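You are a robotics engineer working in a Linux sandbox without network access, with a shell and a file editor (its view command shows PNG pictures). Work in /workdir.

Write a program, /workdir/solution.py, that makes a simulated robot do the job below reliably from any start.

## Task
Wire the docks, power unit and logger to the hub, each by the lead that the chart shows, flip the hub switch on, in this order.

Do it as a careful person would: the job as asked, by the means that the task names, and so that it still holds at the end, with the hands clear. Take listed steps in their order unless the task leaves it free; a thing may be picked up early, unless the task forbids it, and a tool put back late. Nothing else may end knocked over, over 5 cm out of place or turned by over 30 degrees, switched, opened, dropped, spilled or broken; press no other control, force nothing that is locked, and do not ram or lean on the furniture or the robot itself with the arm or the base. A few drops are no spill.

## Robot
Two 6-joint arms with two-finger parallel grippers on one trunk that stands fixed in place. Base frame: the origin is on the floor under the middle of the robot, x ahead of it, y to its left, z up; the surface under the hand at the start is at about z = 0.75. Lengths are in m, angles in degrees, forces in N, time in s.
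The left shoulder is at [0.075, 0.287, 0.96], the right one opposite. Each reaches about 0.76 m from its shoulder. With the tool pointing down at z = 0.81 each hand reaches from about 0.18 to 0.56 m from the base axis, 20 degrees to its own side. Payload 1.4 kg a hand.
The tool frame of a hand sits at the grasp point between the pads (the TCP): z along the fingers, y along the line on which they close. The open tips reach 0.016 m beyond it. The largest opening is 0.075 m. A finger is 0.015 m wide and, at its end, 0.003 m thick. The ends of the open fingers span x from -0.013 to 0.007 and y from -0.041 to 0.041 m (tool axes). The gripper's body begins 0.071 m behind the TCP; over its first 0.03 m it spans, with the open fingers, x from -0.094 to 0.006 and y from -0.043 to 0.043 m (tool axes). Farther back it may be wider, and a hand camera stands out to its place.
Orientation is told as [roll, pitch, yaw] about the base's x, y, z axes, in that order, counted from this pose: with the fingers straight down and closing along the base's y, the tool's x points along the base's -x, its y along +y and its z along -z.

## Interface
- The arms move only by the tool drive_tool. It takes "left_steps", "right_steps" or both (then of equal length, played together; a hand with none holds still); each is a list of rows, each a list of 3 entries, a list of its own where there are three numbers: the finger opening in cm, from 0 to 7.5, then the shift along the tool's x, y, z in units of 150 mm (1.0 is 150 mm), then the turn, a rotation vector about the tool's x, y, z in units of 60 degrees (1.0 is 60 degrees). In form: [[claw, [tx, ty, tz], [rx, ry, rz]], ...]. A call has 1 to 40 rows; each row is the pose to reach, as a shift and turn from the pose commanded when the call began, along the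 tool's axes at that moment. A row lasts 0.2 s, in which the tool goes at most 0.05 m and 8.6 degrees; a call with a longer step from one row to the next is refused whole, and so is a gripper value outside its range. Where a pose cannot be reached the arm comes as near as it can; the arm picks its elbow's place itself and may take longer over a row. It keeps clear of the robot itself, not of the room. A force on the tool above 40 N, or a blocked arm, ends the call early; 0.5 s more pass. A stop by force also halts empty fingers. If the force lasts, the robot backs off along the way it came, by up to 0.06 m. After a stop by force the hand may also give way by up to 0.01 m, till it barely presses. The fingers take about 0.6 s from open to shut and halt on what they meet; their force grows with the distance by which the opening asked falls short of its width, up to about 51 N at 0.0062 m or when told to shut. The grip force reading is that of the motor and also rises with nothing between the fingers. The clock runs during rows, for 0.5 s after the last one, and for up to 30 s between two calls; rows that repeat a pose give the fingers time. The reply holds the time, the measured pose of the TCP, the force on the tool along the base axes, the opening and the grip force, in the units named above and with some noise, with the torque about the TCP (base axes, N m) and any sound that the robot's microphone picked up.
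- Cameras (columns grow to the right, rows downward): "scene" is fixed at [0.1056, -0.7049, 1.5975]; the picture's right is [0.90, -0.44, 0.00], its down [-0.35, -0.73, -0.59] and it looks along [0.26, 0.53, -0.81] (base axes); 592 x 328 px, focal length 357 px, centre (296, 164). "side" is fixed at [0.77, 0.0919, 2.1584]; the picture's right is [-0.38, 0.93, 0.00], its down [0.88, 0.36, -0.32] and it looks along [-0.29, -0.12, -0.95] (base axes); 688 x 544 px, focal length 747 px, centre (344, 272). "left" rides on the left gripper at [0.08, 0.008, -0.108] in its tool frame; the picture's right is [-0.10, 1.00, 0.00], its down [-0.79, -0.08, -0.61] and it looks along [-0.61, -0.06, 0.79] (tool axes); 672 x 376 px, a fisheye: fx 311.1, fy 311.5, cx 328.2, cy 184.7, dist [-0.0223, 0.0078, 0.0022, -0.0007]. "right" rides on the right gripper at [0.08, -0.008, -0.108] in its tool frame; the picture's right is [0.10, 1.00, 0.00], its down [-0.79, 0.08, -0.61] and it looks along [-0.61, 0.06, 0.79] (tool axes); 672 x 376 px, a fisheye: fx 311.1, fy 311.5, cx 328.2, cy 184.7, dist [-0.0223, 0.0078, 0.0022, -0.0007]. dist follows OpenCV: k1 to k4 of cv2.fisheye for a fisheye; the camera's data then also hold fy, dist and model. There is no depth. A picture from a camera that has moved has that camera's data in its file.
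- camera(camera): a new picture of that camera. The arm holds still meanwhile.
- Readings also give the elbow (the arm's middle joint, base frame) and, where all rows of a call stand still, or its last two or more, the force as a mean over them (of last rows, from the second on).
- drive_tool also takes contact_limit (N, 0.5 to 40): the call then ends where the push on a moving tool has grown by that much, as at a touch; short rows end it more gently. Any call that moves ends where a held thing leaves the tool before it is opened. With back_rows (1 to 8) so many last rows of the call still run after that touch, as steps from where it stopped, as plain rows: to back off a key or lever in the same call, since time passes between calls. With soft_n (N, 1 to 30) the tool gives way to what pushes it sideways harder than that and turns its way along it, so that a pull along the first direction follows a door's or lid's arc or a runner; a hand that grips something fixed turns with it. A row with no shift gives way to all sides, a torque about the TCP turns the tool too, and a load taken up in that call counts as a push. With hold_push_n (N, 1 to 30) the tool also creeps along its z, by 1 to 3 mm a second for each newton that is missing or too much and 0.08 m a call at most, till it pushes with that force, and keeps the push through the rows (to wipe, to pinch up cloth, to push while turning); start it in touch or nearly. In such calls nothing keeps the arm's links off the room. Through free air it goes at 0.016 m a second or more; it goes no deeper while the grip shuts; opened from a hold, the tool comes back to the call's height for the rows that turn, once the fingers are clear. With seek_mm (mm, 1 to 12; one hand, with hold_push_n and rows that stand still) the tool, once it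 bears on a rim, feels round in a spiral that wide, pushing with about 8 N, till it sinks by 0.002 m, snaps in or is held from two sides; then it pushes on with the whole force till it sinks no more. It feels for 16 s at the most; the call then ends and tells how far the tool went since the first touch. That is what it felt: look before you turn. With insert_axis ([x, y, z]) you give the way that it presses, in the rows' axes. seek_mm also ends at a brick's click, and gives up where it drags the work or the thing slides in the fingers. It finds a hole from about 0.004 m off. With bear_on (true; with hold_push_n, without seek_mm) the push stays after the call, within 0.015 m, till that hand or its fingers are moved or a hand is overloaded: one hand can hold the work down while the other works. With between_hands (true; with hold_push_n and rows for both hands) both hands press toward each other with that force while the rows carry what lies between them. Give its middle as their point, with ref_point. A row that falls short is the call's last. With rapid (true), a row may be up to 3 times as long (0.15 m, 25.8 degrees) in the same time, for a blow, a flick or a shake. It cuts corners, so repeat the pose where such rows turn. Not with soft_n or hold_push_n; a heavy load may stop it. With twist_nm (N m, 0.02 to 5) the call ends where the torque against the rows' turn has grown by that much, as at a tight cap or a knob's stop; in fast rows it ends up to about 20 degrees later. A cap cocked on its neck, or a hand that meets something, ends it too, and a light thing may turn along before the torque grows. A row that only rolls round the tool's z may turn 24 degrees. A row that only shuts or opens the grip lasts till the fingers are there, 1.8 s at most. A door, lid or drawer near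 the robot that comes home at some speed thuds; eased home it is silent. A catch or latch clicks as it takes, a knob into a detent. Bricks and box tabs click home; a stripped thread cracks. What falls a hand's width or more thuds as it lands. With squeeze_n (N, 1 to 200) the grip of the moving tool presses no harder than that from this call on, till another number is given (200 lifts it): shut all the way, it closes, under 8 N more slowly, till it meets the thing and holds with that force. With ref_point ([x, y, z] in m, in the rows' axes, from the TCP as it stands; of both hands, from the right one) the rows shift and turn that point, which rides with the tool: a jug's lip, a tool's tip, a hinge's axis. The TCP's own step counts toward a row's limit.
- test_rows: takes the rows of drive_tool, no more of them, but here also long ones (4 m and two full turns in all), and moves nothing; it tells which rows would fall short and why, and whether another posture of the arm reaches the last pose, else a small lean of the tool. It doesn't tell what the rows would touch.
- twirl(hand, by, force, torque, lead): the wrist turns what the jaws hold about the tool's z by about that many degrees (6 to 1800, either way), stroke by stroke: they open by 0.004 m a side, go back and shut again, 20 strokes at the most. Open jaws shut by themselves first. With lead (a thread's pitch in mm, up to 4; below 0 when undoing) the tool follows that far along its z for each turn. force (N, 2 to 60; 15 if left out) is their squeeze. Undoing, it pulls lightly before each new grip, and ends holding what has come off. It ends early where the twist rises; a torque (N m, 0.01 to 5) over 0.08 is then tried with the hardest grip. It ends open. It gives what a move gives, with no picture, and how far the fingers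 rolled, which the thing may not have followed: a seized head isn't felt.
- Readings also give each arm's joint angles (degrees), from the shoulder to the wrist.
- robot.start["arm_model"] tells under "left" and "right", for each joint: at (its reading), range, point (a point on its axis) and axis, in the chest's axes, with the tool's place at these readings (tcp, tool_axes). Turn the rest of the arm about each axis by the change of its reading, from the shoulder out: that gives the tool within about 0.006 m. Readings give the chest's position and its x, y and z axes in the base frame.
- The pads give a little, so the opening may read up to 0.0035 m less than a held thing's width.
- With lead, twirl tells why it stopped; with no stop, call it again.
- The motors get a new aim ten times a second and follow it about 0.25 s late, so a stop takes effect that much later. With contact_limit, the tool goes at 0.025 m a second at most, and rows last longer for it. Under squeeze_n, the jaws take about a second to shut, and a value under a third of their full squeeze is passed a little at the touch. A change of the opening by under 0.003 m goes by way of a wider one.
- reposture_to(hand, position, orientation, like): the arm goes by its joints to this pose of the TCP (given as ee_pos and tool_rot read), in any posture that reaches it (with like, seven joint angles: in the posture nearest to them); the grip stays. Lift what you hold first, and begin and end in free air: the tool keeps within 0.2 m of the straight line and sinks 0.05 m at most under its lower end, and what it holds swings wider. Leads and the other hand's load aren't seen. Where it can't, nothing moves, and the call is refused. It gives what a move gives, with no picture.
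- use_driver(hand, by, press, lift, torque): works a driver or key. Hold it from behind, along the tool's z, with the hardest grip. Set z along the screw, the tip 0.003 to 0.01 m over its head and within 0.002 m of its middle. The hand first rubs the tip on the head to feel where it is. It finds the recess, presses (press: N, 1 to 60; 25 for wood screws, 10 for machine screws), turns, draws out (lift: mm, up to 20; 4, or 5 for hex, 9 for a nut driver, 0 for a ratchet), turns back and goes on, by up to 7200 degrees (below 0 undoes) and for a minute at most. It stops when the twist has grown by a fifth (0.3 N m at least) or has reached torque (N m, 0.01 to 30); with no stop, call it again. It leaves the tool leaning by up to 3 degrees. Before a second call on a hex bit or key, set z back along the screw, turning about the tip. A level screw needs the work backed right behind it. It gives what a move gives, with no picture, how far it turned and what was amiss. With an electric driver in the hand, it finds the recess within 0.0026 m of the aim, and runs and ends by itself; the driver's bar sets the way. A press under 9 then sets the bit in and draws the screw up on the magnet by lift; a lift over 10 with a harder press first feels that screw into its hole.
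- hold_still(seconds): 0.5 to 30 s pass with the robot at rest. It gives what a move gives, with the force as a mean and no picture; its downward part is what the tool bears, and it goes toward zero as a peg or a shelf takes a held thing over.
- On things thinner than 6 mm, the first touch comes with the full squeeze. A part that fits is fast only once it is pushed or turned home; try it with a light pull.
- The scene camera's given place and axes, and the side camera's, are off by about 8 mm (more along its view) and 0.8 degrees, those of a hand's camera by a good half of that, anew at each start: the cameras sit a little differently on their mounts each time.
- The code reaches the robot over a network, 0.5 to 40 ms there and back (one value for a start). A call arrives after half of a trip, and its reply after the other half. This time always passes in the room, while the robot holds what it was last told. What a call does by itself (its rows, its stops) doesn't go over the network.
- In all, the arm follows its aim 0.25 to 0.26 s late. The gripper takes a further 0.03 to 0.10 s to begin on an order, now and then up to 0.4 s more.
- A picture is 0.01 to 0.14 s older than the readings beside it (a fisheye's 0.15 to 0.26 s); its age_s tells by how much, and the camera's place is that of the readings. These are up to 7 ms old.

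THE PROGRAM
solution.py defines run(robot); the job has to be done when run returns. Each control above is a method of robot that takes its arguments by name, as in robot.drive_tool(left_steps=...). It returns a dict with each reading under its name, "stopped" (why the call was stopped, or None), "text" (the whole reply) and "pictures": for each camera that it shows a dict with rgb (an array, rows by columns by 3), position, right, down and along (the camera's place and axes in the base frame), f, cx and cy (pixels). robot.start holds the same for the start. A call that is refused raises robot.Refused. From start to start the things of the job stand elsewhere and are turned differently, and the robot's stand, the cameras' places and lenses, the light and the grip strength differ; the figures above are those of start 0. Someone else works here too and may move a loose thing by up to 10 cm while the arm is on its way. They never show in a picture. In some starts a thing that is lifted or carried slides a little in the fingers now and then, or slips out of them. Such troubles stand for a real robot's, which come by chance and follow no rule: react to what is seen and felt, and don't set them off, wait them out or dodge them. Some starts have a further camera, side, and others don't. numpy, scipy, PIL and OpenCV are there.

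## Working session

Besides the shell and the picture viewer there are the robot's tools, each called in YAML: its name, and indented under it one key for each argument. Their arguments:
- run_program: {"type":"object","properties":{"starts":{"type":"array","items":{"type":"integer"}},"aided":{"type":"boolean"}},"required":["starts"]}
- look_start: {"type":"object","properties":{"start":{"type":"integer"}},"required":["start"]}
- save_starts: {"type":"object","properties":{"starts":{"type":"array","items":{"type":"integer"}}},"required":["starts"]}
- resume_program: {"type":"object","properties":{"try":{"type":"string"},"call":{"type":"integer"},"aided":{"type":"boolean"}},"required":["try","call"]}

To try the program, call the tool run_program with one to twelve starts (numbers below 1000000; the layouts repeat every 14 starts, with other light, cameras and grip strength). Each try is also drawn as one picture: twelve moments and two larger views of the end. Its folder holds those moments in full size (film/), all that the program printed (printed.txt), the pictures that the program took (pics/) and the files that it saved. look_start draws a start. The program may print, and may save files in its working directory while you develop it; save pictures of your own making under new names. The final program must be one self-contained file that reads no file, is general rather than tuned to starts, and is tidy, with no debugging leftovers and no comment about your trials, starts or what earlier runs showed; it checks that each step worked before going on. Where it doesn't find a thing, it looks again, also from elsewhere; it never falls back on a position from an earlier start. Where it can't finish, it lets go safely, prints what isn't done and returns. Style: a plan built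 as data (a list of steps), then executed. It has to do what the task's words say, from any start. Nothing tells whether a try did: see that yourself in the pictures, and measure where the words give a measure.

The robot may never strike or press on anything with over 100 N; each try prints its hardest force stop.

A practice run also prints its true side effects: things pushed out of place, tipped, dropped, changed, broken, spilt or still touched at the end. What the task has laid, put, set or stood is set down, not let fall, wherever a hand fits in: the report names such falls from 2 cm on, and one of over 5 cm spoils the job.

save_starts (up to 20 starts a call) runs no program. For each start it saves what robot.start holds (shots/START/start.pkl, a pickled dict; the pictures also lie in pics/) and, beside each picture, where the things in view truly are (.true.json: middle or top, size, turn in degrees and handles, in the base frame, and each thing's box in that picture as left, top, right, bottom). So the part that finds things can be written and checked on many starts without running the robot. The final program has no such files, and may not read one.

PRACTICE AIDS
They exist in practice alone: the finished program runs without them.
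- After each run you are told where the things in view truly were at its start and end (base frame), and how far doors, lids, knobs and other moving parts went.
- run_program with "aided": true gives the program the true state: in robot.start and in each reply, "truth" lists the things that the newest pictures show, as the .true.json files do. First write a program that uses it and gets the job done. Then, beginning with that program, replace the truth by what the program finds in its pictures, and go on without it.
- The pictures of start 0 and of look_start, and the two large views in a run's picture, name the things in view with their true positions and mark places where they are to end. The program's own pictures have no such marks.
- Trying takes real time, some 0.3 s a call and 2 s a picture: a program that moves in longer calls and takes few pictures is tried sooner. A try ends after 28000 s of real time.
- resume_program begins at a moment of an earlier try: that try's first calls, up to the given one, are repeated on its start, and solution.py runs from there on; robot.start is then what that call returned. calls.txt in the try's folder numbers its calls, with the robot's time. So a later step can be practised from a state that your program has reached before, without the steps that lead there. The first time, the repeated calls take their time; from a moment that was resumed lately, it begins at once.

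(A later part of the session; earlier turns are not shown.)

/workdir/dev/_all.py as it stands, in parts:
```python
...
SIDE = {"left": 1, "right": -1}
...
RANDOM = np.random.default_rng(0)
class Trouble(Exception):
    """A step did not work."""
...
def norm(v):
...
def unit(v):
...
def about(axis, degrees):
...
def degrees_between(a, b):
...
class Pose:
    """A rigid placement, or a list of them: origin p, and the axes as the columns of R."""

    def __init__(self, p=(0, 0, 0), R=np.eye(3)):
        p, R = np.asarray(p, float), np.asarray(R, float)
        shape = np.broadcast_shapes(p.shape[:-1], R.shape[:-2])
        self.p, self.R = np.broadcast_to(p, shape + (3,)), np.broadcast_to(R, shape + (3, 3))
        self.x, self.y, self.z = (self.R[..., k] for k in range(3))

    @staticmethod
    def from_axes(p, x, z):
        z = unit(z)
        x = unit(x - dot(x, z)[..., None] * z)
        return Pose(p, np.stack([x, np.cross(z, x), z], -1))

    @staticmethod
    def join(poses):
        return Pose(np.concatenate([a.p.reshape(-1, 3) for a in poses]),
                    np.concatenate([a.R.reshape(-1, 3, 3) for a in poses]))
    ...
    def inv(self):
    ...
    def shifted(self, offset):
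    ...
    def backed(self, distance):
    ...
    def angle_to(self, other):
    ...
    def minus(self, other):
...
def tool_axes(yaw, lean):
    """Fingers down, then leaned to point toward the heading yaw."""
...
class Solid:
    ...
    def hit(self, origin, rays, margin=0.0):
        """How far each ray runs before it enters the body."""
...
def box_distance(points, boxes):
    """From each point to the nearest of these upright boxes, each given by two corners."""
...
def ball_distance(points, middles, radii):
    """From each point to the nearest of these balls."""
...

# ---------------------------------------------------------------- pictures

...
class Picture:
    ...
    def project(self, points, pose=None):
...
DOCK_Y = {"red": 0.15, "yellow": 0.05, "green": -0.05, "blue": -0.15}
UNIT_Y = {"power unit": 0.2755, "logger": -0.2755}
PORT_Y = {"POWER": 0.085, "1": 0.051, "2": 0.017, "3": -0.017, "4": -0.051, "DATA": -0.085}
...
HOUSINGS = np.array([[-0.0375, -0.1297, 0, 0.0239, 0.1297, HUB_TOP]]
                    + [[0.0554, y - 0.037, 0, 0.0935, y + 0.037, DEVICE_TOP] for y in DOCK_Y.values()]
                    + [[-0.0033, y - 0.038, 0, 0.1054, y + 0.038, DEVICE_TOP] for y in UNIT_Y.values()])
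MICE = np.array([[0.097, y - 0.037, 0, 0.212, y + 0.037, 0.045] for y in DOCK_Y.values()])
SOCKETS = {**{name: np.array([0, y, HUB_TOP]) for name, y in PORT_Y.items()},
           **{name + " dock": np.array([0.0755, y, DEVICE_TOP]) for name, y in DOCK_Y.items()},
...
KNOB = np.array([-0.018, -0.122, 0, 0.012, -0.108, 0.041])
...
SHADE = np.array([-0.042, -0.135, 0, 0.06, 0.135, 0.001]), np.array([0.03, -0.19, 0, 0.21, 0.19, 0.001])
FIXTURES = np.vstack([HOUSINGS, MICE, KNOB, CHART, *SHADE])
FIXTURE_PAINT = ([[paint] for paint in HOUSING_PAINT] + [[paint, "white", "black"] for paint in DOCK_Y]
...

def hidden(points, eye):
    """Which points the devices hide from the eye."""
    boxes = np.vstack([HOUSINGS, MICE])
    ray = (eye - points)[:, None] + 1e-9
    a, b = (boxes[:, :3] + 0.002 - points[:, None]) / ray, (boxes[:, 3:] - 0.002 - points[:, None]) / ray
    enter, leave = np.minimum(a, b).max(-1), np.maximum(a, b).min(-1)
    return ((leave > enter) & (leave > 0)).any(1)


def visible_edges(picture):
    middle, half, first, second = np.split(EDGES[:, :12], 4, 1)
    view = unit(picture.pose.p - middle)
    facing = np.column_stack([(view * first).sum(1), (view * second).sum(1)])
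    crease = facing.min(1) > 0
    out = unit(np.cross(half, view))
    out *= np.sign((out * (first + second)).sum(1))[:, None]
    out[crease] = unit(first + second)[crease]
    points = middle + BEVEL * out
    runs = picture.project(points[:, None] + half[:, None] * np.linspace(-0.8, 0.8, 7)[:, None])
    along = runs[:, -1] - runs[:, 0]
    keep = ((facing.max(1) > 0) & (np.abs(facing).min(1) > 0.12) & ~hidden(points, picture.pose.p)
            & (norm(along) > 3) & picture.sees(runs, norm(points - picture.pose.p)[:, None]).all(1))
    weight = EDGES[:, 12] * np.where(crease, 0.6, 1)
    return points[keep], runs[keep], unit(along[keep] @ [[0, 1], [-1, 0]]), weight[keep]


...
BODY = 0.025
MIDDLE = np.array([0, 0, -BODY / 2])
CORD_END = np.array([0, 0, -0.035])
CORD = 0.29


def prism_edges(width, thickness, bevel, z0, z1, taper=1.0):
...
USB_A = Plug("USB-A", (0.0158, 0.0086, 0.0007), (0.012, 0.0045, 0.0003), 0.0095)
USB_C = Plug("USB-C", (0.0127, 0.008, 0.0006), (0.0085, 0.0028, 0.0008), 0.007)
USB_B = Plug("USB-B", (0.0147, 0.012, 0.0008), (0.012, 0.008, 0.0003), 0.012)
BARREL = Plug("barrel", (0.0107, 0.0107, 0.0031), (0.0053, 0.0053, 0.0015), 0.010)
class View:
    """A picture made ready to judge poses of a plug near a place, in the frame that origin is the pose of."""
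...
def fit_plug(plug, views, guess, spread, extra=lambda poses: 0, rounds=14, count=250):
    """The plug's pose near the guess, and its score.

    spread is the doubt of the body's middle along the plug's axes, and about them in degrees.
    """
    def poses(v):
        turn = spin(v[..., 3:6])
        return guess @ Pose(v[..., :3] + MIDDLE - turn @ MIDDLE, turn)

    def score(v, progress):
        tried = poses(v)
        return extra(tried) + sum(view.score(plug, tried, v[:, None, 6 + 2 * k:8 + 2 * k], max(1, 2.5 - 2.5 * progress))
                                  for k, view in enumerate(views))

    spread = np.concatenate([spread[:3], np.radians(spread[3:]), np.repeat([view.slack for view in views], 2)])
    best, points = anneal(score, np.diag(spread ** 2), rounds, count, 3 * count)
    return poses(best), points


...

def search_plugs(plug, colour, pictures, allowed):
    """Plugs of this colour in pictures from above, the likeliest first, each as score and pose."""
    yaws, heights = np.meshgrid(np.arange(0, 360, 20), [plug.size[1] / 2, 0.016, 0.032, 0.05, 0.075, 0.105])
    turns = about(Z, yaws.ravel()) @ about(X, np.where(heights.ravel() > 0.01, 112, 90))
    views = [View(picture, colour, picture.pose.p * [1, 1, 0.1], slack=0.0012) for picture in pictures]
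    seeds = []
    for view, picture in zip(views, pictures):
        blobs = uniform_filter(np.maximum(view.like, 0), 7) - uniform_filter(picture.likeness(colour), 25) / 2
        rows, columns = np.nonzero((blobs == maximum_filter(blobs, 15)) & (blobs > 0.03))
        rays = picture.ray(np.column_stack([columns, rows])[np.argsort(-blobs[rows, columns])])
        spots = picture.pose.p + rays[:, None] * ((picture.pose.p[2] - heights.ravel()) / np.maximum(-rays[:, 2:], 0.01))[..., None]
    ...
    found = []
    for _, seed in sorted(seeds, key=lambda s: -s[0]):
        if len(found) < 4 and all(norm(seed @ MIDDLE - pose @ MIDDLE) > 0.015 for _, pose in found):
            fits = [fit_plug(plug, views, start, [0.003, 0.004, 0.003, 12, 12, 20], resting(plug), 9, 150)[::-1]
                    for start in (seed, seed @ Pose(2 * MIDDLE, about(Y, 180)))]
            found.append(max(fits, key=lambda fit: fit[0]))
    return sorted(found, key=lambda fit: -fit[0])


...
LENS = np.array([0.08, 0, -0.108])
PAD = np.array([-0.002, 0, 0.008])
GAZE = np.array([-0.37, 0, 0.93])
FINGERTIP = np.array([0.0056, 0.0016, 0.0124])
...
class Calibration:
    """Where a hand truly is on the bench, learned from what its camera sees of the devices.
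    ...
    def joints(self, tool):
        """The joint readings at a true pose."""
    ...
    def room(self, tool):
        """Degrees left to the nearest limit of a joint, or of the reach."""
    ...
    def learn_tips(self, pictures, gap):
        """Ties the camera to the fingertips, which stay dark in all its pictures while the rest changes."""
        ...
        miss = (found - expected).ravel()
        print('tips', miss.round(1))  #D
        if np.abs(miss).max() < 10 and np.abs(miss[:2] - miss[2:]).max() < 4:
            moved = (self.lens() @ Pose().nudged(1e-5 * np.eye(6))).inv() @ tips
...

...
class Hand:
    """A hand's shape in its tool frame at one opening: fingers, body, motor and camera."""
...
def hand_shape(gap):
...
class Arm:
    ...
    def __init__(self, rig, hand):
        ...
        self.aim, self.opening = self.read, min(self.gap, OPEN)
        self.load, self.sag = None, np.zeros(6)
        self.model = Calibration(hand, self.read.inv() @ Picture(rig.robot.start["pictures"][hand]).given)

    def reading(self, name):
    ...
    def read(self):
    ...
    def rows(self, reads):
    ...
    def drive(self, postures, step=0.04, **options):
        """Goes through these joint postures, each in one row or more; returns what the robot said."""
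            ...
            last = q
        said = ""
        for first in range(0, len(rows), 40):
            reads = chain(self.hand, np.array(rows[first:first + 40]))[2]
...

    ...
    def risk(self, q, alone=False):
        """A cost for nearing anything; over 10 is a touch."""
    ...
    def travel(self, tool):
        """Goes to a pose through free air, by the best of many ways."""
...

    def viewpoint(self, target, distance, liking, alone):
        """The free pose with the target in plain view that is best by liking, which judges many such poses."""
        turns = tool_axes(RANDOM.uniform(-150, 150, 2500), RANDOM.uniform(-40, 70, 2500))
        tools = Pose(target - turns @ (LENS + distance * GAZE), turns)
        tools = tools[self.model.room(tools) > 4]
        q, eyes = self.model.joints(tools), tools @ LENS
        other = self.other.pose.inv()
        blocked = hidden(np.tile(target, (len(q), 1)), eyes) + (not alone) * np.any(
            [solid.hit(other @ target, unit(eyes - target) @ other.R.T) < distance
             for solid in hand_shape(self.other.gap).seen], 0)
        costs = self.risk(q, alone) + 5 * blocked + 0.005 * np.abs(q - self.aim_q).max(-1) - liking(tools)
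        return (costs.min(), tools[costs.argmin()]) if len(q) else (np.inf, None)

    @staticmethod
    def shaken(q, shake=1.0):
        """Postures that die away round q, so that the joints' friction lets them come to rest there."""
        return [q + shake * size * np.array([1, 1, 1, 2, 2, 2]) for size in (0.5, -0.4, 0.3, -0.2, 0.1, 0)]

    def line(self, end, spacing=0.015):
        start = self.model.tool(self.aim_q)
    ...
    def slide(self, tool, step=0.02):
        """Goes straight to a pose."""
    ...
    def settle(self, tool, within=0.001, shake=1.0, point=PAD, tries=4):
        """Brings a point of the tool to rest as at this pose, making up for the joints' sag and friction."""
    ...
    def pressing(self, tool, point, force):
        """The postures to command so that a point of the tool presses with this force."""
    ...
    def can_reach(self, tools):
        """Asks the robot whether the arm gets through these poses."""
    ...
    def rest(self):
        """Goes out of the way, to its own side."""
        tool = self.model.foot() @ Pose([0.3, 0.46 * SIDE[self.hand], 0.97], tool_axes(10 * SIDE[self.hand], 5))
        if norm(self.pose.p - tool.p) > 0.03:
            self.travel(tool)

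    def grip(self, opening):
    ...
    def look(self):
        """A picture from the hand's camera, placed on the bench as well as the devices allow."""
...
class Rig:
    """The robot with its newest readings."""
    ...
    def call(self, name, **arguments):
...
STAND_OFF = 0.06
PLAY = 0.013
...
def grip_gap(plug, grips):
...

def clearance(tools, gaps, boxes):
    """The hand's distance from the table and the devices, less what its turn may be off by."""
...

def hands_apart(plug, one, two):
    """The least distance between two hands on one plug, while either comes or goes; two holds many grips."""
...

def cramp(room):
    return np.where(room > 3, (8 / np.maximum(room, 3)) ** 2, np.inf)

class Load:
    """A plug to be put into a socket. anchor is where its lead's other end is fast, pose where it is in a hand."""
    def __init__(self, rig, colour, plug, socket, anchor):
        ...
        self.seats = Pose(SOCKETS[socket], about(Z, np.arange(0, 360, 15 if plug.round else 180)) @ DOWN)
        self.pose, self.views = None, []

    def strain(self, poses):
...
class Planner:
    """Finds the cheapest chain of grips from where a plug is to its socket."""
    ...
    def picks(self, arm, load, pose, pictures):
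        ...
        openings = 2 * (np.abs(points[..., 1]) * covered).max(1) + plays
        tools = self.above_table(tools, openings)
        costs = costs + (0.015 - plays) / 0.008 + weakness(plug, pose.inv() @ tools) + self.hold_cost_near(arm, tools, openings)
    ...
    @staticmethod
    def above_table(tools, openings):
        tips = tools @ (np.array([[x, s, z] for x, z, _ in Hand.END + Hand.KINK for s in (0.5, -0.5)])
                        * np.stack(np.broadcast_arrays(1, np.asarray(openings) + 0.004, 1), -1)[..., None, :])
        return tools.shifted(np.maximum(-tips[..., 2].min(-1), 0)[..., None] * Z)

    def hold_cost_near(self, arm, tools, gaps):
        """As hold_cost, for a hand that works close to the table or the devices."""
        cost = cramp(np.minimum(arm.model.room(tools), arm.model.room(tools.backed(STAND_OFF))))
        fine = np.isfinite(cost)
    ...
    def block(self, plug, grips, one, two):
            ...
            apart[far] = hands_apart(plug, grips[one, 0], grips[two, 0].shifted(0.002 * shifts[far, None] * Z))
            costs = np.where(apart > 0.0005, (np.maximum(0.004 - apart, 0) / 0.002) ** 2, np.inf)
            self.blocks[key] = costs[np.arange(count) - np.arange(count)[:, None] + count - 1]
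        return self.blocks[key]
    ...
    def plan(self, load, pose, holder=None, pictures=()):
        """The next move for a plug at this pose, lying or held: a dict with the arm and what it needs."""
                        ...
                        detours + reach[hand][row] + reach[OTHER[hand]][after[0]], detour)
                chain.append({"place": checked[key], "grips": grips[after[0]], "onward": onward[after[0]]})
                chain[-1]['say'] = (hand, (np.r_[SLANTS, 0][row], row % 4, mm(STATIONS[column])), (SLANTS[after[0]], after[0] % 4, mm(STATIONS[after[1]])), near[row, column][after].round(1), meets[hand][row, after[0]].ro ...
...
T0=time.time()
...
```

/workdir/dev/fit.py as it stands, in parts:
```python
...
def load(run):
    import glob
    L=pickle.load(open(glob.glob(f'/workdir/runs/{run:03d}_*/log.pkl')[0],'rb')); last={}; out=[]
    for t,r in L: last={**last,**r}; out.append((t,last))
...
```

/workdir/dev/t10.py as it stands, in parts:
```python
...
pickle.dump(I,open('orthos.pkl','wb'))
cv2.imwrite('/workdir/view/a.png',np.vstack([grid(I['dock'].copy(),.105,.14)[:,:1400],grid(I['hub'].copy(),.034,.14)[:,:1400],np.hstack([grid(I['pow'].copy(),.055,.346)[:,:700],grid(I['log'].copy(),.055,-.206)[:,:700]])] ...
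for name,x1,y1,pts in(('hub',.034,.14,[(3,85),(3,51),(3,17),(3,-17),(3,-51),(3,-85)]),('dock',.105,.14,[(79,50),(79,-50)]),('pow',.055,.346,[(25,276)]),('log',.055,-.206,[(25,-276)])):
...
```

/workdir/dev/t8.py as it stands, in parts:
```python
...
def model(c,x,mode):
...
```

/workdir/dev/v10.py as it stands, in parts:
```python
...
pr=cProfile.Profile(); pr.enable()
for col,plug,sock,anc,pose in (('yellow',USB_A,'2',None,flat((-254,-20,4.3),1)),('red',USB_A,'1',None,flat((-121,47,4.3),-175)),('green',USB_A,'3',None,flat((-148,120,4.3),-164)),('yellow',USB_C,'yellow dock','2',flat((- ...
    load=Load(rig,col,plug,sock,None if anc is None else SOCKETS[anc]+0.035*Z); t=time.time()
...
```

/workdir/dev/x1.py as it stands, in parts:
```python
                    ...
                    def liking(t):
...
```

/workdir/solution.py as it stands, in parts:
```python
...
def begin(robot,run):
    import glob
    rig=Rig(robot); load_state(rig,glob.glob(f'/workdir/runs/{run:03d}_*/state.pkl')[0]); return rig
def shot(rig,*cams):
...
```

```bash
cd /workdir; python3 - <<'E'
def sub(f,a,b):
    s=open(f).read(); assert s.count(a)==1,(f,a,s.count(a)); open(f,'w').write(s.replace(a,b))
sub('src/c_bench.py','''def hidden(points, eye):
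    """Which points the devices hide from the eye."""
    boxes = np.vstack([HOUSINGS, MICE])
''','''def hidden(points, eye, boxes):
    """Which points these boxes hide from the eye."""
''')
sub('src/c_bench.py','''& ~hidden(points, picture.pose.p)
''','''& ~hidden(points, picture.pose.p, DEVICES)
''')
sub('src/c_bench.py','''SOCKETS = {**''','''DEVICES = np.vstack([HOUSINGS, MICE])
SOCKETS = {**''')
sub('src/c_bench.py','''np.vstack([HOUSINGS, MICE, KNOB''','''np.vstack([DEVICES, KNOB''')
s=open('src/e_arm.py').read()
a=s.index('    def viewpoint('); b=s.index('    @staticmethod\n    def shaken')
s=s[:a]+'''    def viewpoint(self, target, distance, liking, alone):
        """The cost and pose of the best free place to see the target from; liking judges lines of sight."""
        count = 2500
        turns = tool_axes(RANDOM.uniform(-150, 150, count), RANDOM.uniform(-40, 70, count))
        farther, aside = RANDOM.uniform(0, 0.8, count) ** 2, RANDOM.normal(0, 0.12, count)
        gaze = unit(GAZE + aside[:, None] * Y) * distance * (1 + farther[:, None])
        tools = Pose(target - (turns @ (LENS + gaze)[..., None])[..., 0], turns)
        keep = self.model.room(tools) > 4
        if not keep.any():
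            return np.inf, None
        tools, other = tools[keep], self.other.pose.inv()
        q, sights = self.model.joints(tools), unit(target - tools @ LENS)
        blocked = hidden(np.tile(target, (len(q), 1)), tools @ LENS, self.rig.boxes) + (not alone) * np.any(
            [solid.hit(other @ target, -sights @ other.R.T) < distance for solid in hand_shape(self.other.gap).seen], 0)
        costs = (self.risk(q, alone) + 5 * blocked + 0.005 * np.abs(q - self.aim_q).max(-1) - liking(sights)
                 + 3 * (farther + aside ** 2)[keep] + 0.3 * np.abs(tools.x[:, 1]))
        return costs.min(), tools[costs.argmin()]

'''+s[b:]
s=s.replace('''        if norm(self.pose.p - tool.p) > 0.03:
            self.travel(tool)
''','''        if not self.resting:
            self.travel(tool)
        self.resting = True
''').replace('''self.load, self.sag = None, np.zeros(6)
''','''self.load, self.sag, self.resting = None, np.zeros(6), False
''').replace('''        said = ""
''','''        said, self.resting = "", False
''').replace("        print('tips', miss.round(1))  #D\n","        note('tips', miss.round(1))  #D\n")
open('src/e_arm.py','w').write(s)

sub('src/d_plug.py','''def search_plugs(plug, colour, pictures, allowed):
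    """Plugs of this colour in pictures from above, the likeliest first, each as score and pose."""''','''def search_plugs(plug, colour, pictures, allowed, most):
    """Plugs of this colour in pictures from above, the likeliest first, each as score and pose."""''')
sub('src/d_plug.py','''        if len(found) < 4 and all(''','''        if len(found) < most and all(''')
sub('src/d_plug.py','''            fits = [fit_plug(plug, views, start, [0.003, 0.004, 0.003, 12, 12, 20], resting(plug), 9, 150)[::-1]
                    for start in (seed, seed @ Pose(2 * MIDDLE, about(Y, 180)))]
''','''            fits = [fit_plug(plug, views, start, [0.003, 0.004, 0.003, 12, 12, 20], resting(plug), 9, 150)[::-1]
                    for start in (seed, seed @ END_FOR_END)]
''')
sub('src/d_plug.py','''CORD = 0.29
''','''CORD = 0.29
END_FOR_END = Pose(2 * MIDDLE, about(Y, 180))
''')
sub('src/d_plug.py','''    spread = np.concatenate([spread[:3], np.radians(spread[3:]), np.repeat([view.slack for view in views], 2)])
''','''    turns = np.radians(spread[3:]) * [1, 1, 0.01 if plug.round else 1]
    spread = np.concatenate([spread[:3], turns, np.repeat([view.slack for view in views], 2)])
''')
sub('src/f_plan.py','''            costs = np.where(apart > 0.0005, (np.maximum(0.004 - apart, 0) / 0.002) ** 2, np.inf)
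            self.blocks[key] = costs[''','''            self.blocks[key] = squeeze(apart)[''')
sub('src/f_plan.py','''def cramp(room):
''','''def squeeze(apart):
    return np.where(apart > 0.0005, (np.maximum(0.004 - apart, 0) / 0.002) ** 2, np.inf)


def cramp(room):
''')
sub('src/f_plan.py','''        self.pose, self.views = None, []
''','''        self.pose = None
''')
E
cat > src/g_job.py <<'E'
# ---------------------------------------------------------------- the job

LEARNING_POSES = [(-0.09, 0.06, 0.18, 0, 12), (-0.04, 0.12, 0.13, -20, 10), (-0.05, 0.1, 0.1, 0, 30),
                  (-0.03, 0.05, 0.09, -40, 35), (0, 0.1, 0.1, -70, 25), (-0.02, 0.05, 0.1, 20, 35),
                  (-0.12, 0.05, 0.12, -10, 15)]
SURVEY = np.array([[-0.16, y, 0] for y in (0, 0.2, -0.2, 0.38, -0.38)] + [[0.03, y, 0] for y in (0, 0.25, -0.25)])
PAD_GIVE = 0.001


def from_above(sights):
    return -6 * sights[:, 2]


def pinched(plug, pose, gap):
    """Where the pads bring a plug that was at this pose in the hand, and which of its axes they close along."""
    misfit = np.abs(gap + PAD_GIVE - plug.size)
    if misfit.min() > 0.0018:
        raise Trouble(f"the fingers are {1000 * gap:.1f} mm apart, which is no side of the plug")
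    side, along = misfit.argmin(), unit(pose.z * [1, 0, 1])
    across = np.copysign(1, pose.R[1, side]) * Y
    return Pose.from_axes(pose @ MIDDLE * [1, 0, 1] + BODY / 2 * along, np.cross(across, along) if side else across, along), side


class Job:
    """The steps of the plan. seated holds, for each socket that is done, its load and the plug's pose."""

    def __init__(self, robot):
        self.rig, self.planner = Rig(robot), None
        self.arms, self.seated, self.trailing = self.rig.arms, {}, {}

    def calibrate(self):
        """Lets each hand find the devices from many sides, which tells where the hand truly is."""
        for arm in self.arms.values():
            arm.rest()
        for hand, arm in self.arms.items():
            side, pictures = SIDE[hand], []
            arm.model.terms[18:21] = arm.other.model.terms[18:21]
            for x, y, z, yaw, lean in LEARNING_POSES:
                arm.travel(Pose([x, side * y, z], tool_axes(side * yaw, lean)))
                pictures.append(arm.look())
                note(hand, pictures[-1].quality, tw(pictures[-1].pose.minus(pictures[-1].guess)))  #D
            for y in (0.05, 0.3):
                arm.travel(arm.viewpoint(np.array([-0.16, side * y, 0]), 0.3, from_above, alone=True)[1])
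                pictures.append(arm.look())
            if len(arm.model.sightings) < 4:
                raise Trouble(f"the {hand} camera did not find the devices")
            arm.model.learn_tips(pictures, arm.gap)
            note(hand, len(arm.model.sightings), mm(arm.model.terms[:3]), np.degrees(arm.model.terms[3:12]).round(1), mm(arm.model.terms[18:21]))  #D
            arm.opening = 0.025
            arm.rest()
        self.planner = Planner(self.rig)

    def look_at(self, target, distance, liking):
        options = [(*arm.viewpoint(target, distance, liking, alone=True), arm) for arm in self.arms.values()]
        _, tool, arm = min(options, key=lambda option: option[0] + 0.5 * option[2].resting)
        if tool is None:
            raise Trouble("no hand can get a view of that place")
        arm.other.rest()
        arm.travel(tool)
        return arm.look()

    def find(self, load):
        """Looks for the loose plug, first where it is expected; returns its pose and two pictures of it."""
        expected, rejected = self.trailing.get(load.colour, SURVEY[0]), [[9, 9, 9]]

        def allowed(spots):
            near = load.anchor is None or norm(spots - load.anchor) < CORD + 0.04
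            return (near & (np.abs(spots[..., 0] + 0.06) < 0.27) & (np.abs(spots[..., 1]) < 0.62)
                    & (box_distance(spots, self.rig.boxes[self.rig.boxes[:, 5] > 0.01]) > 0.002)
                    & (ball_distance(spots[..., :2], np.array(rejected)[:, :2], 0.015) > 0))

        for spot in [expected, *sorted(SURVEY, key=lambda spot: norm(spot - expected))]:
            above = self.look_at(spot, 0.3, from_above)
            found = search_plugs(load.plug, load.colour, [above], allowed, 3)
            note('search', load.colour, mm(spot), above.quality, [(round(s), mm(p @ MIDDLE).tolist()) for s, p in found])  #D
            for score, pose in found[:2]:
                if score > (8 if load.colour == "white" else 20):
                    pose, pictures = self.inspect(load, pose, above, allowed)
                    if pictures:
                        return pose, pictures
                    rejected.append(pose @ MIDDLE)
        raise Trouble(f"the {load.colour} lead's {load.plug.name} plug was not found")

    def inspect(self, load, rough, above, allowed):
        """Takes a close look at what may be the plug. Returns its pose, and the pictures if it is."""
        ray = unit(rough @ MIDDLE - above.pose.p)

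        def aslant(sights):
            return np.minimum(degrees_between(sights, ray), 42) / 12 - 1.5 * np.abs(sights @ rough.z) - np.maximum(sights[:, 1], 0)

        def along_ray(spots):
            return allowed(spots) & (norm(np.cross(spots - above.pose.p, ray)) < 0.02)

        pictures = [above, self.look_at(rough @ MIDDLE, 0.19, aslant)]
        starts = [rough] + [pose for _, pose in search_plugs(load.plug, load.colour, pictures, along_ray, 1)]
        views = [View(picture, load.colour, starts[-1] @ MIDDLE) for picture in pictures]
        kinds = (USB_A, USB_C) if load.plug in (USB_A, USB_C) else (load.plug,)
        fits = [(*fit_plug(plug, views, start, [0.002, 0.002, 0.002, 8, 8, 15], resting(plug), 12, 150), plug)
                for plug in kinds for start in (*starts, starts[-1] @ END_FOR_END)]
        pose, _, plug = max(fits, key=lambda fit: fit[1])
        agreement = np.array([view.agreement(plug, pose) for view in views])
        note('inspect', plug.name, desc(pose), [round(f[1]) for f in fits], agreement.round(2).tolist(), pictures[1].quality)  #D
        show('inspect', views, plug, pose)  #D
        return pose, pictures if plug is load.plug and agreement[:, 1].min() > 0.25 else None

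    def pick(self, load):
        plug = load.plug
        pose, pictures = self.find(load)
        if load.anchor is None:
            self.trailing[load.colour] = np.array([-0.14, np.copysign(0.2, -pose.z[1]), 0])
        for _ in range(5):
            move = self.planner.plan(load, pose, pictures=pictures)
            arm, tool = move["arm"], move["tool"]
            if tool.p[0] > -0.2 or arm.can_reach(tool.backed([STAND_OFF, 0.03, 0])):
                break
        arm.other.rest()
        arm.opening, grip = move["opening"], pose.inv() @ tool
        arm.travel(tool.backed(STAND_OFF))
        views = [View(picture, load.colour, pose @ MIDDLE, slack=slack)
                 for picture, slack in zip([*pictures, arm.look()], (0.0015, 0.001, 0.0003))]
        pose = fit_plug(plug, views, pose, [0.0015, 0.0015, 0.0015, 4, 4, 8], resting(plug))[0]
        note('pregrasp', desc(pose), np.round(views[-1].agreement(plug, pose), 2), 'grip slant', degrees_between(grip.z, Z).round(), mm(grip @ PAD), mm(arm.opening))  #D
        show('pregrasp', views, plug, pose)  #D
        if views[-1].agreement(plug, pose)[1] < 0.25:
            raise Trouble(f"the {load.colour} plug is no longer where it was")
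        tool = above_table(pose @ grip, arm.opening)
        arm.settle(tool.backed(0.015), 0.0015, tries=3)
        arm.settle(tool.backed(0.004), 0.0015, 0.5, tries=1)
        if (tool @ FINGERTIP)[2] < 0.008:
            arm.drive([arm.pressing(tool.backed(-0.002), FINGERTIP, -force * Z) + arm.sag for force in (0, 1, 2)])
        else:
            arm.settle(tool, shake=0.5, tries=1)
        note('at grasp', tw(arm.pose.minus(tool)))  #D
        gap = arm.grip(0)
        note('gap', mm(gap))  #D
        load.pose, arm.load = pinched(plug, tool.inv() @ pose, gap)[0], load
        arm.slide(tool.backed(STAND_OFF))
        self.measure(arm, watched=False)

    def measure(self, arm, watched):
        """Finds how the plug sits in the hand, by the hand's camera and if watched by the other hand's too."""
        load, own = arm.load, arm.look()
        pictures = [own, arm.other.look()] if watched else [own]
        guess, side = pinched(load.plug, load.pose, arm.gap)
        views = [View(picture, load.colour, guess @ MIDDLE, own.tool, slack) for picture, slack in zip(pictures, (0.0003, 0.001))]
        loose = np.arange(3) != side
        for scale in (1, 4):
            spread = np.concatenate([np.where(loose, 0.0015 * scale, 0.0004), np.where(loose, 1.5, 5 * scale)])
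            pose = fit_plug(load.plug, views, guess, spread)[0]
            agreement = np.array([view.agreement(load.plug, pose) for view in views])
            note('measure', arm.hand, mm(arm.gap), tw((load.pose.inv() @ pose).minus(Pose())), 'slant', degrees_between(pose.z, Z).round(), agreement.round(2).tolist(), [p.quality for p in pictures], [mm(p.pose.p - p.guess.p) for p in pictures])  #D
            show('measure', views, load.plug, pose)  #D
            if agreement[:, 1].min() > 0.3:
                break
        load.pose = pose
        return pictures

    def hand_over(self, giver, step):
        load, taker, grips = giver.load, giver.other, step["grips"]
        plug, width = load.plug, float(grip_gap(load.plug, grips[0]))
        tool = step["place"] @ load.pose.inv()
        if giver.risk(giver.model.joints(tool)) > 1 + giver.risk(giver.model.joints(tool), alone=True):
            taker.rest()
        giver.travel(tool)
        taker.opening = width + PLAY
        taker.travel((giver.pose @ load.pose @ grips[step["station"]]).backed(STAND_OFF))
        own, seen = self.measure(giver, watched=True)
        pose = own.tool @ load.pose
        views = [View(picture, load.colour, pose @ MIDDLE, slack=slack) for picture, slack in ((own, 0.001), (seen, 0.0001))]
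        pose = fit_plug(plug, views, pose, [0.001, 0.001, 0.001, 1, 1, 1])[0]
        costs = squeeze(hands_apart(plug, load.pose.inv(), grips)) + step["onward"]
        note('handover', costs.round(1), step['station'])  #D
        if not costs.min() < 25:
            raise Trouble("there is no room on the plug for the other hand")
        grip = grips[costs.argmin()]
        tool = taker.pose @ seen.tool.inv() @ pose @ grip
        taker.settle(tool.backed(0.025), 0.0012, tries=3)
        taker.settle(tool, 0.001, 0.5, tries=2)
        glance(self.rig, 'meet')  #D
        taken = pinched(plug, grip.inv(), taker.grip(0))[0]
        note('taken', mm(taker.gap), tw(taker.pose.minus(tool)))  #D
        leaving = giver.pose.backed(STAND_OFF)
        load.pose, giver.load, taker.load = taken, None, load
        giver.grip(giver.gap + PLAY)
        giver.slide(leaving)

    def insert(self, arm, seat):
        load, watcher = arm.load, arm.other
        plug, length = load.plug, load.plug.tip[2]

        def tool_at(height, carried):
            return seat.shifted((length + height) * Z) @ carried.inv()

        def sideways(sights):
            return 4 * np.minimum(np.abs(sights @ arm.pose.y), 0.8) - 4 * np.maximum(-sights[:, 2] - 0.6, 0)

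        if max(arm.risk(q) - arm.risk(q, alone=True) for q in arm.model.joints(tool_at(np.array([[0.05], [0]]), load.pose))) > 1:
            watcher.rest()
        arm.travel(tool_at(0.045, load.pose))
        arm.settle(tool_at(0.012, load.pose), tries=1)
        cost, tool = watcher.viewpoint(seat.p + (length + 0.01) * Z, 0.21, sideways, alone=False)
        note('watch', round(cost, 1))  #D
        if tool is None:
            raise Trouble("the other hand cannot get a view of the socket")
        watcher.travel(tool)
        glance(self.rig, 'hover')  #D
        for attempt in range(8):
            before = load.pose
            own = self.measure(arm, watched=True)[0]
            carried = arm.pose.inv() @ own.tool @ load.pose
            point = carried @ plug.tip
            if before.angle_to(load.pose) > 5 and attempt < 2:
                arm.settle(tool_at(0.012, carried), point=point, tries=1)
                continue
            arm.settle(tool_at(0.003, carried), 0.0007, point=point)
            way = [arm.pressing(tool_at(-depth, carried), point, -force * Z) + arm.sag
                   for depth, force in ((0, 0), (0.002, 0), (0.003, 1), (0.004, 2), (0.005, 4), (0.006, 6))]
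            said = arm.drive(way)
            depth = seat.p[2] - (arm.pose @ point)[2]
            note('press', mm(arm.pose @ point - seat.p), 'snap' in said, arm.reading('force'))  #D
            if depth > 0.0035 or "snap" in said:
                for force in (10, 14, 18):
                    if "snap" not in said:
                        said += arm.drive([arm.pressing(tool_at(-length, carried), point, -force * Z) + arm.sag] * 2)
                        note('home', force, mm(arm.pose @ point - seat.p), 'snap' in said, arm.reading('force'))  #D
                if "snap" in said:
                    return self.let_go(arm, seat)
            arm.drive([way[1], way[0]])
            arm.settle(tool_at(0.008, carried), point=point, tries=1)
        raise Trouble(f"the {load.colour} plug did not go into the socket {load.socket}")

    def let_go(self, arm, seat):
        load, rig = arm.load, self.rig
        arm.drive([arm.q + arm.sag] * 2)
        leaving, arm.load = arm.pose.backed(STAND_OFF), None
        arm.grip(arm.gap + 0.01)
        arm.slide(leaving)
        self.seated[load.socket] = load, seat
        half = np.append(load.plug.size / 2, 0)
        rig.boxes = np.vstack([rig.boxes, [*seat.p - half, *seat @ CORD_END + half]])
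        rig.paints = rig.paints + [[load.colour]]
        rig.cords = np.vstack([rig.cords, seat @ CORD_END + np.outer([0.01, 0.03], Z)])
        show('seated', [View(arm.look(), load.colour, seat.p)], load.plug, seat)  #D
        glance(self.rig, 'done')  #D

    def plug_in(self, colour, plug, socket):
        anchors = [seat @ CORD_END for load, seat in self.seated.values() if load.colour == colour]
        load = Load(self.rig, colour, plug, socket, anchors[0] if anchors else None)
        for _ in range(6):
            holder = next((arm for arm in self.arms.values() if arm.load), None)
            if holder is None:
                self.pick(load)
                continue
            move = self.planner.plan(load, holder.pose @ load.pose, holder)
            if move["passes"]:
                self.hand_over(holder, move["passes"][0])
            else:
                return self.insert(holder, move["seat"])
        raise Trouble(f"the {colour} plug did not get to its socket")


PLAN = [
    ("calibrate",),
    ("plug_in", "yellow", USB_A, "2"), ("plug_in", "yellow", USB_C, "yellow dock"),
    ("plug_in", "green", USB_A, "3"), ("plug_in", "green", USB_C, "green dock"),
    ("plug_in", "red", USB_A, "1"), ("plug_in", "red", USB_C, "red dock"),
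    ("plug_in", "blue", USB_A, "4"), ("plug_in", "blue", USB_C, "blue dock"),
    ("plug_in", "black", BARREL, "POWER"), ("plug_in", "black", BARREL, "power unit"),
    ("plug_in", "white", USB_B, "DATA"), ("plug_in", "white", USB_B, "logger"),
]


def run(robot):
    job = Job(robot)
    for step, *arguments in PLAN:
        getattr(job, step)(*arguments)


E
python3 - <<'E'
def sub(f,a,b):
    s=open(f).read(); assert s.count(a)==1,(f,a,s.count(a)); open(f,'w').write(s.replace(a,b))
f='/workdir/src/f_plan.py'
s=open(f).read()
a=s.index('    @staticmethod\n    def above_table'); b=s.index('    def hold_cost_near')
s=s[:a]+s[b:]
s=s.replace('self.above_table(','above_table(').replace('''def clearance(''','''def above_table(tools, openings):
    """The tool poses, lifted as far as needed to keep the fingers out of the table."""
    tips = tools @ (np.array([[x, s, z] for x, z, _ in Hand.END + Hand.KINK for s in (0.5, -0.5)])
                    * np.stack(np.broadcast_arrays(1, np.asarray(openings) + 0.004, 1), -1)[..., None, :])
    return tools.shifted(np.maximum(-tips[..., 2].min(-1), 0)[..., None] * Z)


def clearance(''').replace('"grips": grips[after[0]], "onward"','"grips": grips[after[0]], "station": after[1], "onward"')
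open(f,'w').write(s)
E
cat > src/dbg.py <<'E'
# ---- development aids
import pickle, os, time, glob, traceback
np.set_printoptions(precision=4,suppress=True,linewidth=250)
cv2.setNumThreads(1)
COUNT=[0]; T0=time.time(); GLANCE=[True]; SHOWS=[0]
_call=Rig.call
def _logged(self,name,**a):
    r=_call(self,name,**a); COUNT[0]+=1
    if not isinstance(self.robot,Fake):
        with open('log.pkl','ab') as f: pickle.dump((COUNT[0],name,a,{k:v for k,v in r.items() if k!='pictures' or name=='camera'}),f)
        if name!='camera' and name!='test_rows' and extra(r).strip(' |'): note('   robot:',extra(r)[:300])
    return r
Rig.call=_logged
class Fake:
    Refused=KeyError
    def __init__(s,start): s.start=pickle.load(open(f'/workdir/shots/{start}/start.pkl','rb')) if isinstance(start,int) else start
    def camera(s,camera): return s.next
def extra(r): return ' | '.join(l for l in r['text'].split('\n') if not l.startswith(('left_','right_','chest','clock')) and 'joints allow' not in l)
def mm(v): return np.round(np.asarray(v,float)*1000,1)
def tw(v): return f'{mm(v[:3])}mm {np.round(np.degrees(v[3:]),1)}deg'
def desc(P): return f'{mm(P@MIDDLE)} yaw {np.degrees(np.arctan2(-P.z[0],P.z[1])):.1f} dip {-np.degrees(np.arcsin(P.z[2])):.1f} roll {np.degrees(np.arcsin(P.x[2])):.1f}'
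def note(*a):
    with open('notes.txt','a') as f: print(f'[{COUNT[0]} {time.time()-T0:.0f}s]',*[str(x).replace('np.float64','').replace('np.float32','').replace('np.int64','') for x in a],file=f)
def draw_plug(im,pic,cam,plug,pose,sc=1,off=(0,0),col=(0,255,255)):
    eye=pose.inv()@cam.p
    for (a,b,n1,n2),cr in zip(plug.edges,plug.crease):
        f1,f2=(eye-a)@n1>0,(eye-a)@n2>0
        if f1!=f2 or (f1 and cr):
            px=(pic.project(pose@np.array([a,b]),cam)-off+.5)*sc-.5
            cv2.line(im,*[tuple(np.rint(p*8).astype(int).tolist()) for p in px],col,1,cv2.LINE_AA,3)
def crop_plug(pic,cam,plug,pose,half=55,sc=2,raw=False):
    c=np.rint(pic.project(pose@MIDDLE,cam)).astype(int).clip(-50,750); off=c-half
    im=cv2.warpAffine(pic.rgb[...,::-1],np.float32([[sc,0,(-off[0]+.5)*sc-.5],[0,sc,(-off[1]+.5)*sc-.5]]),(2*half*sc,)*2,flags=cv2.INTER_CUBIC)
    if not raw: draw_plug(im,pic,cam,plug,pose,sc,off,(255,0,255))
    return im
def show(name,views,plug,pose):
    os.makedirs('show',exist_ok=True); SHOWS[0]+=1
    im=np.hstack([crop_plug(v.picture,v.camera,plug,pose) for v in views])
    cv2.putText(im,f'{COUNT[0]} {name}',(2,12),0,0.45,(255,255,255),1); cv2.imwrite(f'show/{COUNT[0]:04d}_{SHOWS[0]:03d}_{name}.png',im)
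def glance(rig,name):
    if not GLANCE[0]: return
    os.makedirs('glance',exist_ok=True)
    im=rig.call('camera',camera='scene')['pictures']['scene']['rgb'][...,::-1].copy()
    cv2.putText(im,f'{COUNT[0]} {name}',(2,12),0,0.45,(0,255,255),1); cv2.imwrite(f'glance/{COUNT[0]:04d}_{name}.png',im)
def job_state(job):
    rig=job.rig; P=lambda p:(np.array(p.p),np.array(p.R))
    return dict(arms={h:(a.model.terms,a.model.covariance,[(q,*P(c),w) for q,c,w in a.model.sightings],P(a.model.mount),P(a.aim),a.opening,a.model.tips,a.resting) for h,a in rig.arms.items()},
        boxes=rig.boxes,paints=rig.paints,cords=rig.cords,trailing=job.trailing,readings={k:v for k,v in rig.readings.items() if k not in('pictures','truth')},
        seated={s:(l.colour,l.plug.name,l.anchor,P(seat)) for s,(l,seat) in job.seated.items()})
PLUGS={p.name:p for p in (USB_A,USB_B,USB_C,BARREL)}
def restore(job,name,planner=True):
    d=pickle.load(open(name,'rb')); rig=job.rig
    for h,(t,c,s,mount,aim,op,tips,resting) in d['arms'].items():
        a=rig.arms[h]; a.aim,a.opening,a.resting=Pose(*aim),op,resting
        m=a.model=Calibration(h,Pose(*mount)); m.terms,m.covariance,m.tips=t,c,tips
        m.sightings=[(q,Pose(cp,cR),w) for q,cp,cR,w in s]
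    rig.readings.update(d['readings'])
    if planner: job.planner=Planner(rig)
    rig.boxes,rig.paints,rig.cords,job.trailing=d['boxes'],d['paints'],d['cords'],d['trailing']
    job.seated={s:(Load(rig,c,PLUGS[n],s,an),Pose(*seat)) for s,(c,n,an,seat) in d['seated'].items()}
def develop(robot,first=0,last=99,resume=None):
    job=Job(robot)
    if resume:
        f=glob.glob(f'/workdir/runs/{resume}/state_{first}_*.pkl')[0]; restore(job,f); COUNT[0]=int(f.split('_')[-1][:-4])
    for k,(step,*arguments) in enumerate(PLAN):
        if first<=k<=last:
            note('=====',k,step,*[getattr(a,'name',a) for a in arguments])
            try: getattr(job,step)(*arguments)
            except Exception as e:
                note('FAILED',traceback.format_exc()[-900:] if not isinstance(e,Trouble) else e); print('failed at',k,e); glance(job.rig,'failed'); break
            job.rig.call('hold_still',seconds=0.5); pickle.dump(job_state(job),open(f'state_{k+1}_{COUNT[0]}.pkl','wb'))
    print('calls',COUNT[0],'time',round(time.time()-T0),'cpu',round(time.process_time()))
E
cat > src/mk.sh <<'E'
#!/bin/bash
# mk.sh 'args of develop'
cd /workdir/src; (cat [a-z]_*.py dbg.py; echo "def run(robot):"; echo "    ${2:-pass}"; echo "    develop(robot,$1)") > ../solution.py; python3 -m py_compile ../solution.py
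E
cat > dev/lib.py <<'E'
import glob,sys,pickle
_src=''.join(open(f).read() for f in sorted(glob.glob('/workdir/src/[a-z]_*.py')))+open('/workdir/src/dbg.py').read()
open('/workdir/dev/_all.py','w').write(_src); exec(compile(_src,'/workdir/dev/_all.py','exec'))
def rundir(n,s='*'): return glob.glob(f'/workdir/runs/{n:03d}_start{s}')[0]
def runlog(n,s='*'):
    with open(rundir(n,s)+'/log.pkl','rb') as f:
        while True:
            try: yield pickle.load(f)
            except EOFError: return
def sheet(ims,cols,name='a'):
    H=max(i.shape[0] for i in ims); W=max(i.shape[1] for i in ims)
    ims=[cv2.copyMakeBorder(i,0,H-i.shape[0],0,W-i.shape[1],0) for i in ims]
    while len(ims)%cols: ims.append(np.zeros_like(ims[0]))
    cv2.imwrite('/workdir/view/'+name+'.png',np.vstack([np.hstack(ims[k:k+cols]) for k in range(0,len(ims),cols)]))
def note(*a): print(*a)
E
cat > dev/sh.py <<'E'
# sh.py rundir kind from to : montage of show/glance/pics
import sys,glob,cv2,numpy as np,os,pickle
d=glob.glob('/workdir/runs/'+sys.argv[1])[0]; kind=sys.argv[2]; lo,hi=(int(sys.argv[3]),int(sys.argv[4])) if len(sys.argv)>4 else (0,9999)
pat=sys.argv[5] if len(sys.argv)>5 else ''
ims=[]
if kind=='pics':
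    with open(d+'/log.pkl','rb') as f:
        while True:
            try: n,name,a,r=pickle.load(f)
            except EOFError: break
            if name=='camera' and lo<=n<=hi and pat in a['camera']:
                im=r['pictures'][a['camera']]['rgb'][...,::-1].copy(); cv2.putText(im,f"{n} {a['camera']}",(2,14),0,0.5,(0,255,255),1); ims.append(im)
else: ims=[cv2.imread(f) for f in sorted(glob.glob(f'{d}/{kind}/*{pat}*.png')) if lo<=int(os.path.basename(f)[:4])<=hi]
W=1780 if kind=='glance' else 1350; rows=[[]]
for im in ims:
    if sum(i.shape[1] for i in rows[-1])+im.shape[1]>W: rows.append([])
    rows[-1].append(im)
out=[]
for r in rows:
    H=max(i.shape[0] for i in r); r=np.hstack([cv2.copyMakeBorder(i,0,H-i.shape[0],0,0,0) for i in r]); out.append(cv2.copyMakeBorder(r,0,2,0,W-r.shape[1],0))
cv2.imwrite('/workdir/view/a.png',np.vstack(out)); print(len(ims))
E
src/mk.sh 'last=2'
```

```text
(no output)
```

run_program:
  starts: [0,3]

```text
start 0: the program ran to its end; ended at 120 s after 65 calls; force stops 0; side effects: ww yellow lead a is still touched; picture: runs/023_start0/film.png
truly, at the start (base frame, m): red lead middle [0.281, 0.067, 0.752]; red plug middle [0.269, -0.095, 0.754], turned 171.0 degrees; red plug middle [0.273, 0.229, 0.754], turned 2.0 degrees; yellow lead middle [0.307, -0.35, 0.752]; yellow plug middle [0.306, -0.185, 0.754], turned 1.0 degrees; yellow plug middle [0.31, -0.514, 0.754], turned -179.0 degrees; green lead middle [0.294, 0.172, 0.754]; green plug middle [0.256, 0.012, 0.755], turned 166.0 degrees; green plug middle [0.333, 0.331, 0.754], turned -14.0 degrees; blue lead middle [0.386, -0.348, 0.752]; blue plug middle [0.379, -0.184, 0.754], turned 2.0 degrees; blue plug middle [0.391, -0.512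, 0.754], turned -178.0 degrees; black lead middle [0.319, 0.084, 0.753]; black plug middle [0.31, -0.081, 0.755], turned 177.0 degrees; black plug middle [0.329, 0.249, 0.755], turned -3.0 degrees; white lead middle [0.43, -0.282, 0.753]
truly, at the end (base frame, m): red lead middle [0.281, 0.067, 0.752]; red plug middle [0.269, -0.095, 0.754], turned 171.0 degrees; red plug middle [0.273, 0.229, 0.754], turned 2.0 degrees; yellow lead middle [0.361, -0.259, 0.853]; yellow plug middle [0.352, -0.127, 0.876], turned 12.0 degrees; yellow plug middle [0.329, -0.386, 0.761], turned 162.0 degrees; green lead middle [0.294, 0.172, 0.754]; green plug middle [0.256, 0.012, 0.755], turned 166.0 degrees; green plug middle [0.333, 0.331, 0.754], turned -14.0 degrees; blue lead middle [0.386, -0.348, 0.752]; blue plug middle [0.379, -0.184, 0.754], turned 2.0 degrees; blue plug middle [0.391, -0.512, 0.754], turned -178.0 degrees; black lead middle [0.319, 0.084, 0.753]; black plug middle [0.31, -0.081, 0.755], turned 177.0 degrees; black plug middle [0.329, 0.249, 0.755], turned -3.0 degrees; white lead middle [0.43, -0.282, 0.753]
failed at 1 the fingers are 0.0 mm apart, which is no side of the plug
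calls 65 time 158 cpu 24

start 3: the program ran to its end; ended at 118 s after 61 calls; force stops 0; side effects: ww yellow lead a is still touched; picture: runs/023_start3/film.png
truly, at the start (base frame, m): red lead middle [0.354, 0.172, 0.752]; red plug middle [0.367, 0.008, 0.754], turned -175.0 degrees; red plug middle [0.34, 0.335, 0.754], turned 5.0 degrees; yellow lead middle [0.245, -0.224, 0.752]; yellow plug middle [0.236, -0.059, 0.754], turned 3.0 degrees; yellow plug middle [0.255, -0.388, 0.754], turned -177.0 degrees; green lead middle [0.319, 0.243, 0.752]; green plug middle [0.339, 0.08, 0.754], turned -166.0 degrees; green plug middle [0.316, 0.406, 0.754], turned 0.0 degrees; blue lead middle [0.319, -0.28, 0.752]; blue plug middle [0.336, -0.116, 0.754], turned -6.0 degrees; blue plug middle [0.301, -0.443, 0.754], turned 174.0 degrees; black lead middle [0.288, 0.192, 0.753]; black plug middle [0.303, 0.027, 0.755], turned -174.0 degrees; black plug middle [0.274, 0.356, 0.755], turned 7.0 degrees; white lead middle [0.409, -0.264, 0.753]
truly, at the end (base frame, m): red lead middle [0.354, 0.172, 0.752]; red plug middle [0.367, 0.008, 0.754], turned -175.0 degrees; red plug middle [0.34, 0.335, 0.754], turned 5.0 degrees; yellow lead middle [0.325, -0.07, 0.776]; yellow plug middle [0.288, 0.04, 0.847], turned 120.0 degrees; yellow plug middle [0.293, -0.225, 0.757], turned -22.0 degrees; green lead middle [0.319, 0.243, 0.752]; green plug middle [0.339, 0.08, 0.754], turned -166.0 degrees; green plug middle [0.316, 0.406, 0.754], turned 0.0 degrees; blue lead middle [0.319, -0.28, 0.752]; blue plug middle [0.336, -0.116, 0.754], turned -6.0 degrees; blue plug middle [0.301, -0.443, 0.754], turned 174.0 degrees; black lead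 middle [0.288, 0.192, 0.753]; black plug middle [0.303, 0.027, 0.755], turned -174.0 degrees; white lead middle [0.409, -0.264, 0.753]; white plug middle [0.428, -0.098, 0.756], turned -6.0 degrees
failed at 1 there is no room on the plug for the other hand
calls 61 time 151 cpu 24
```

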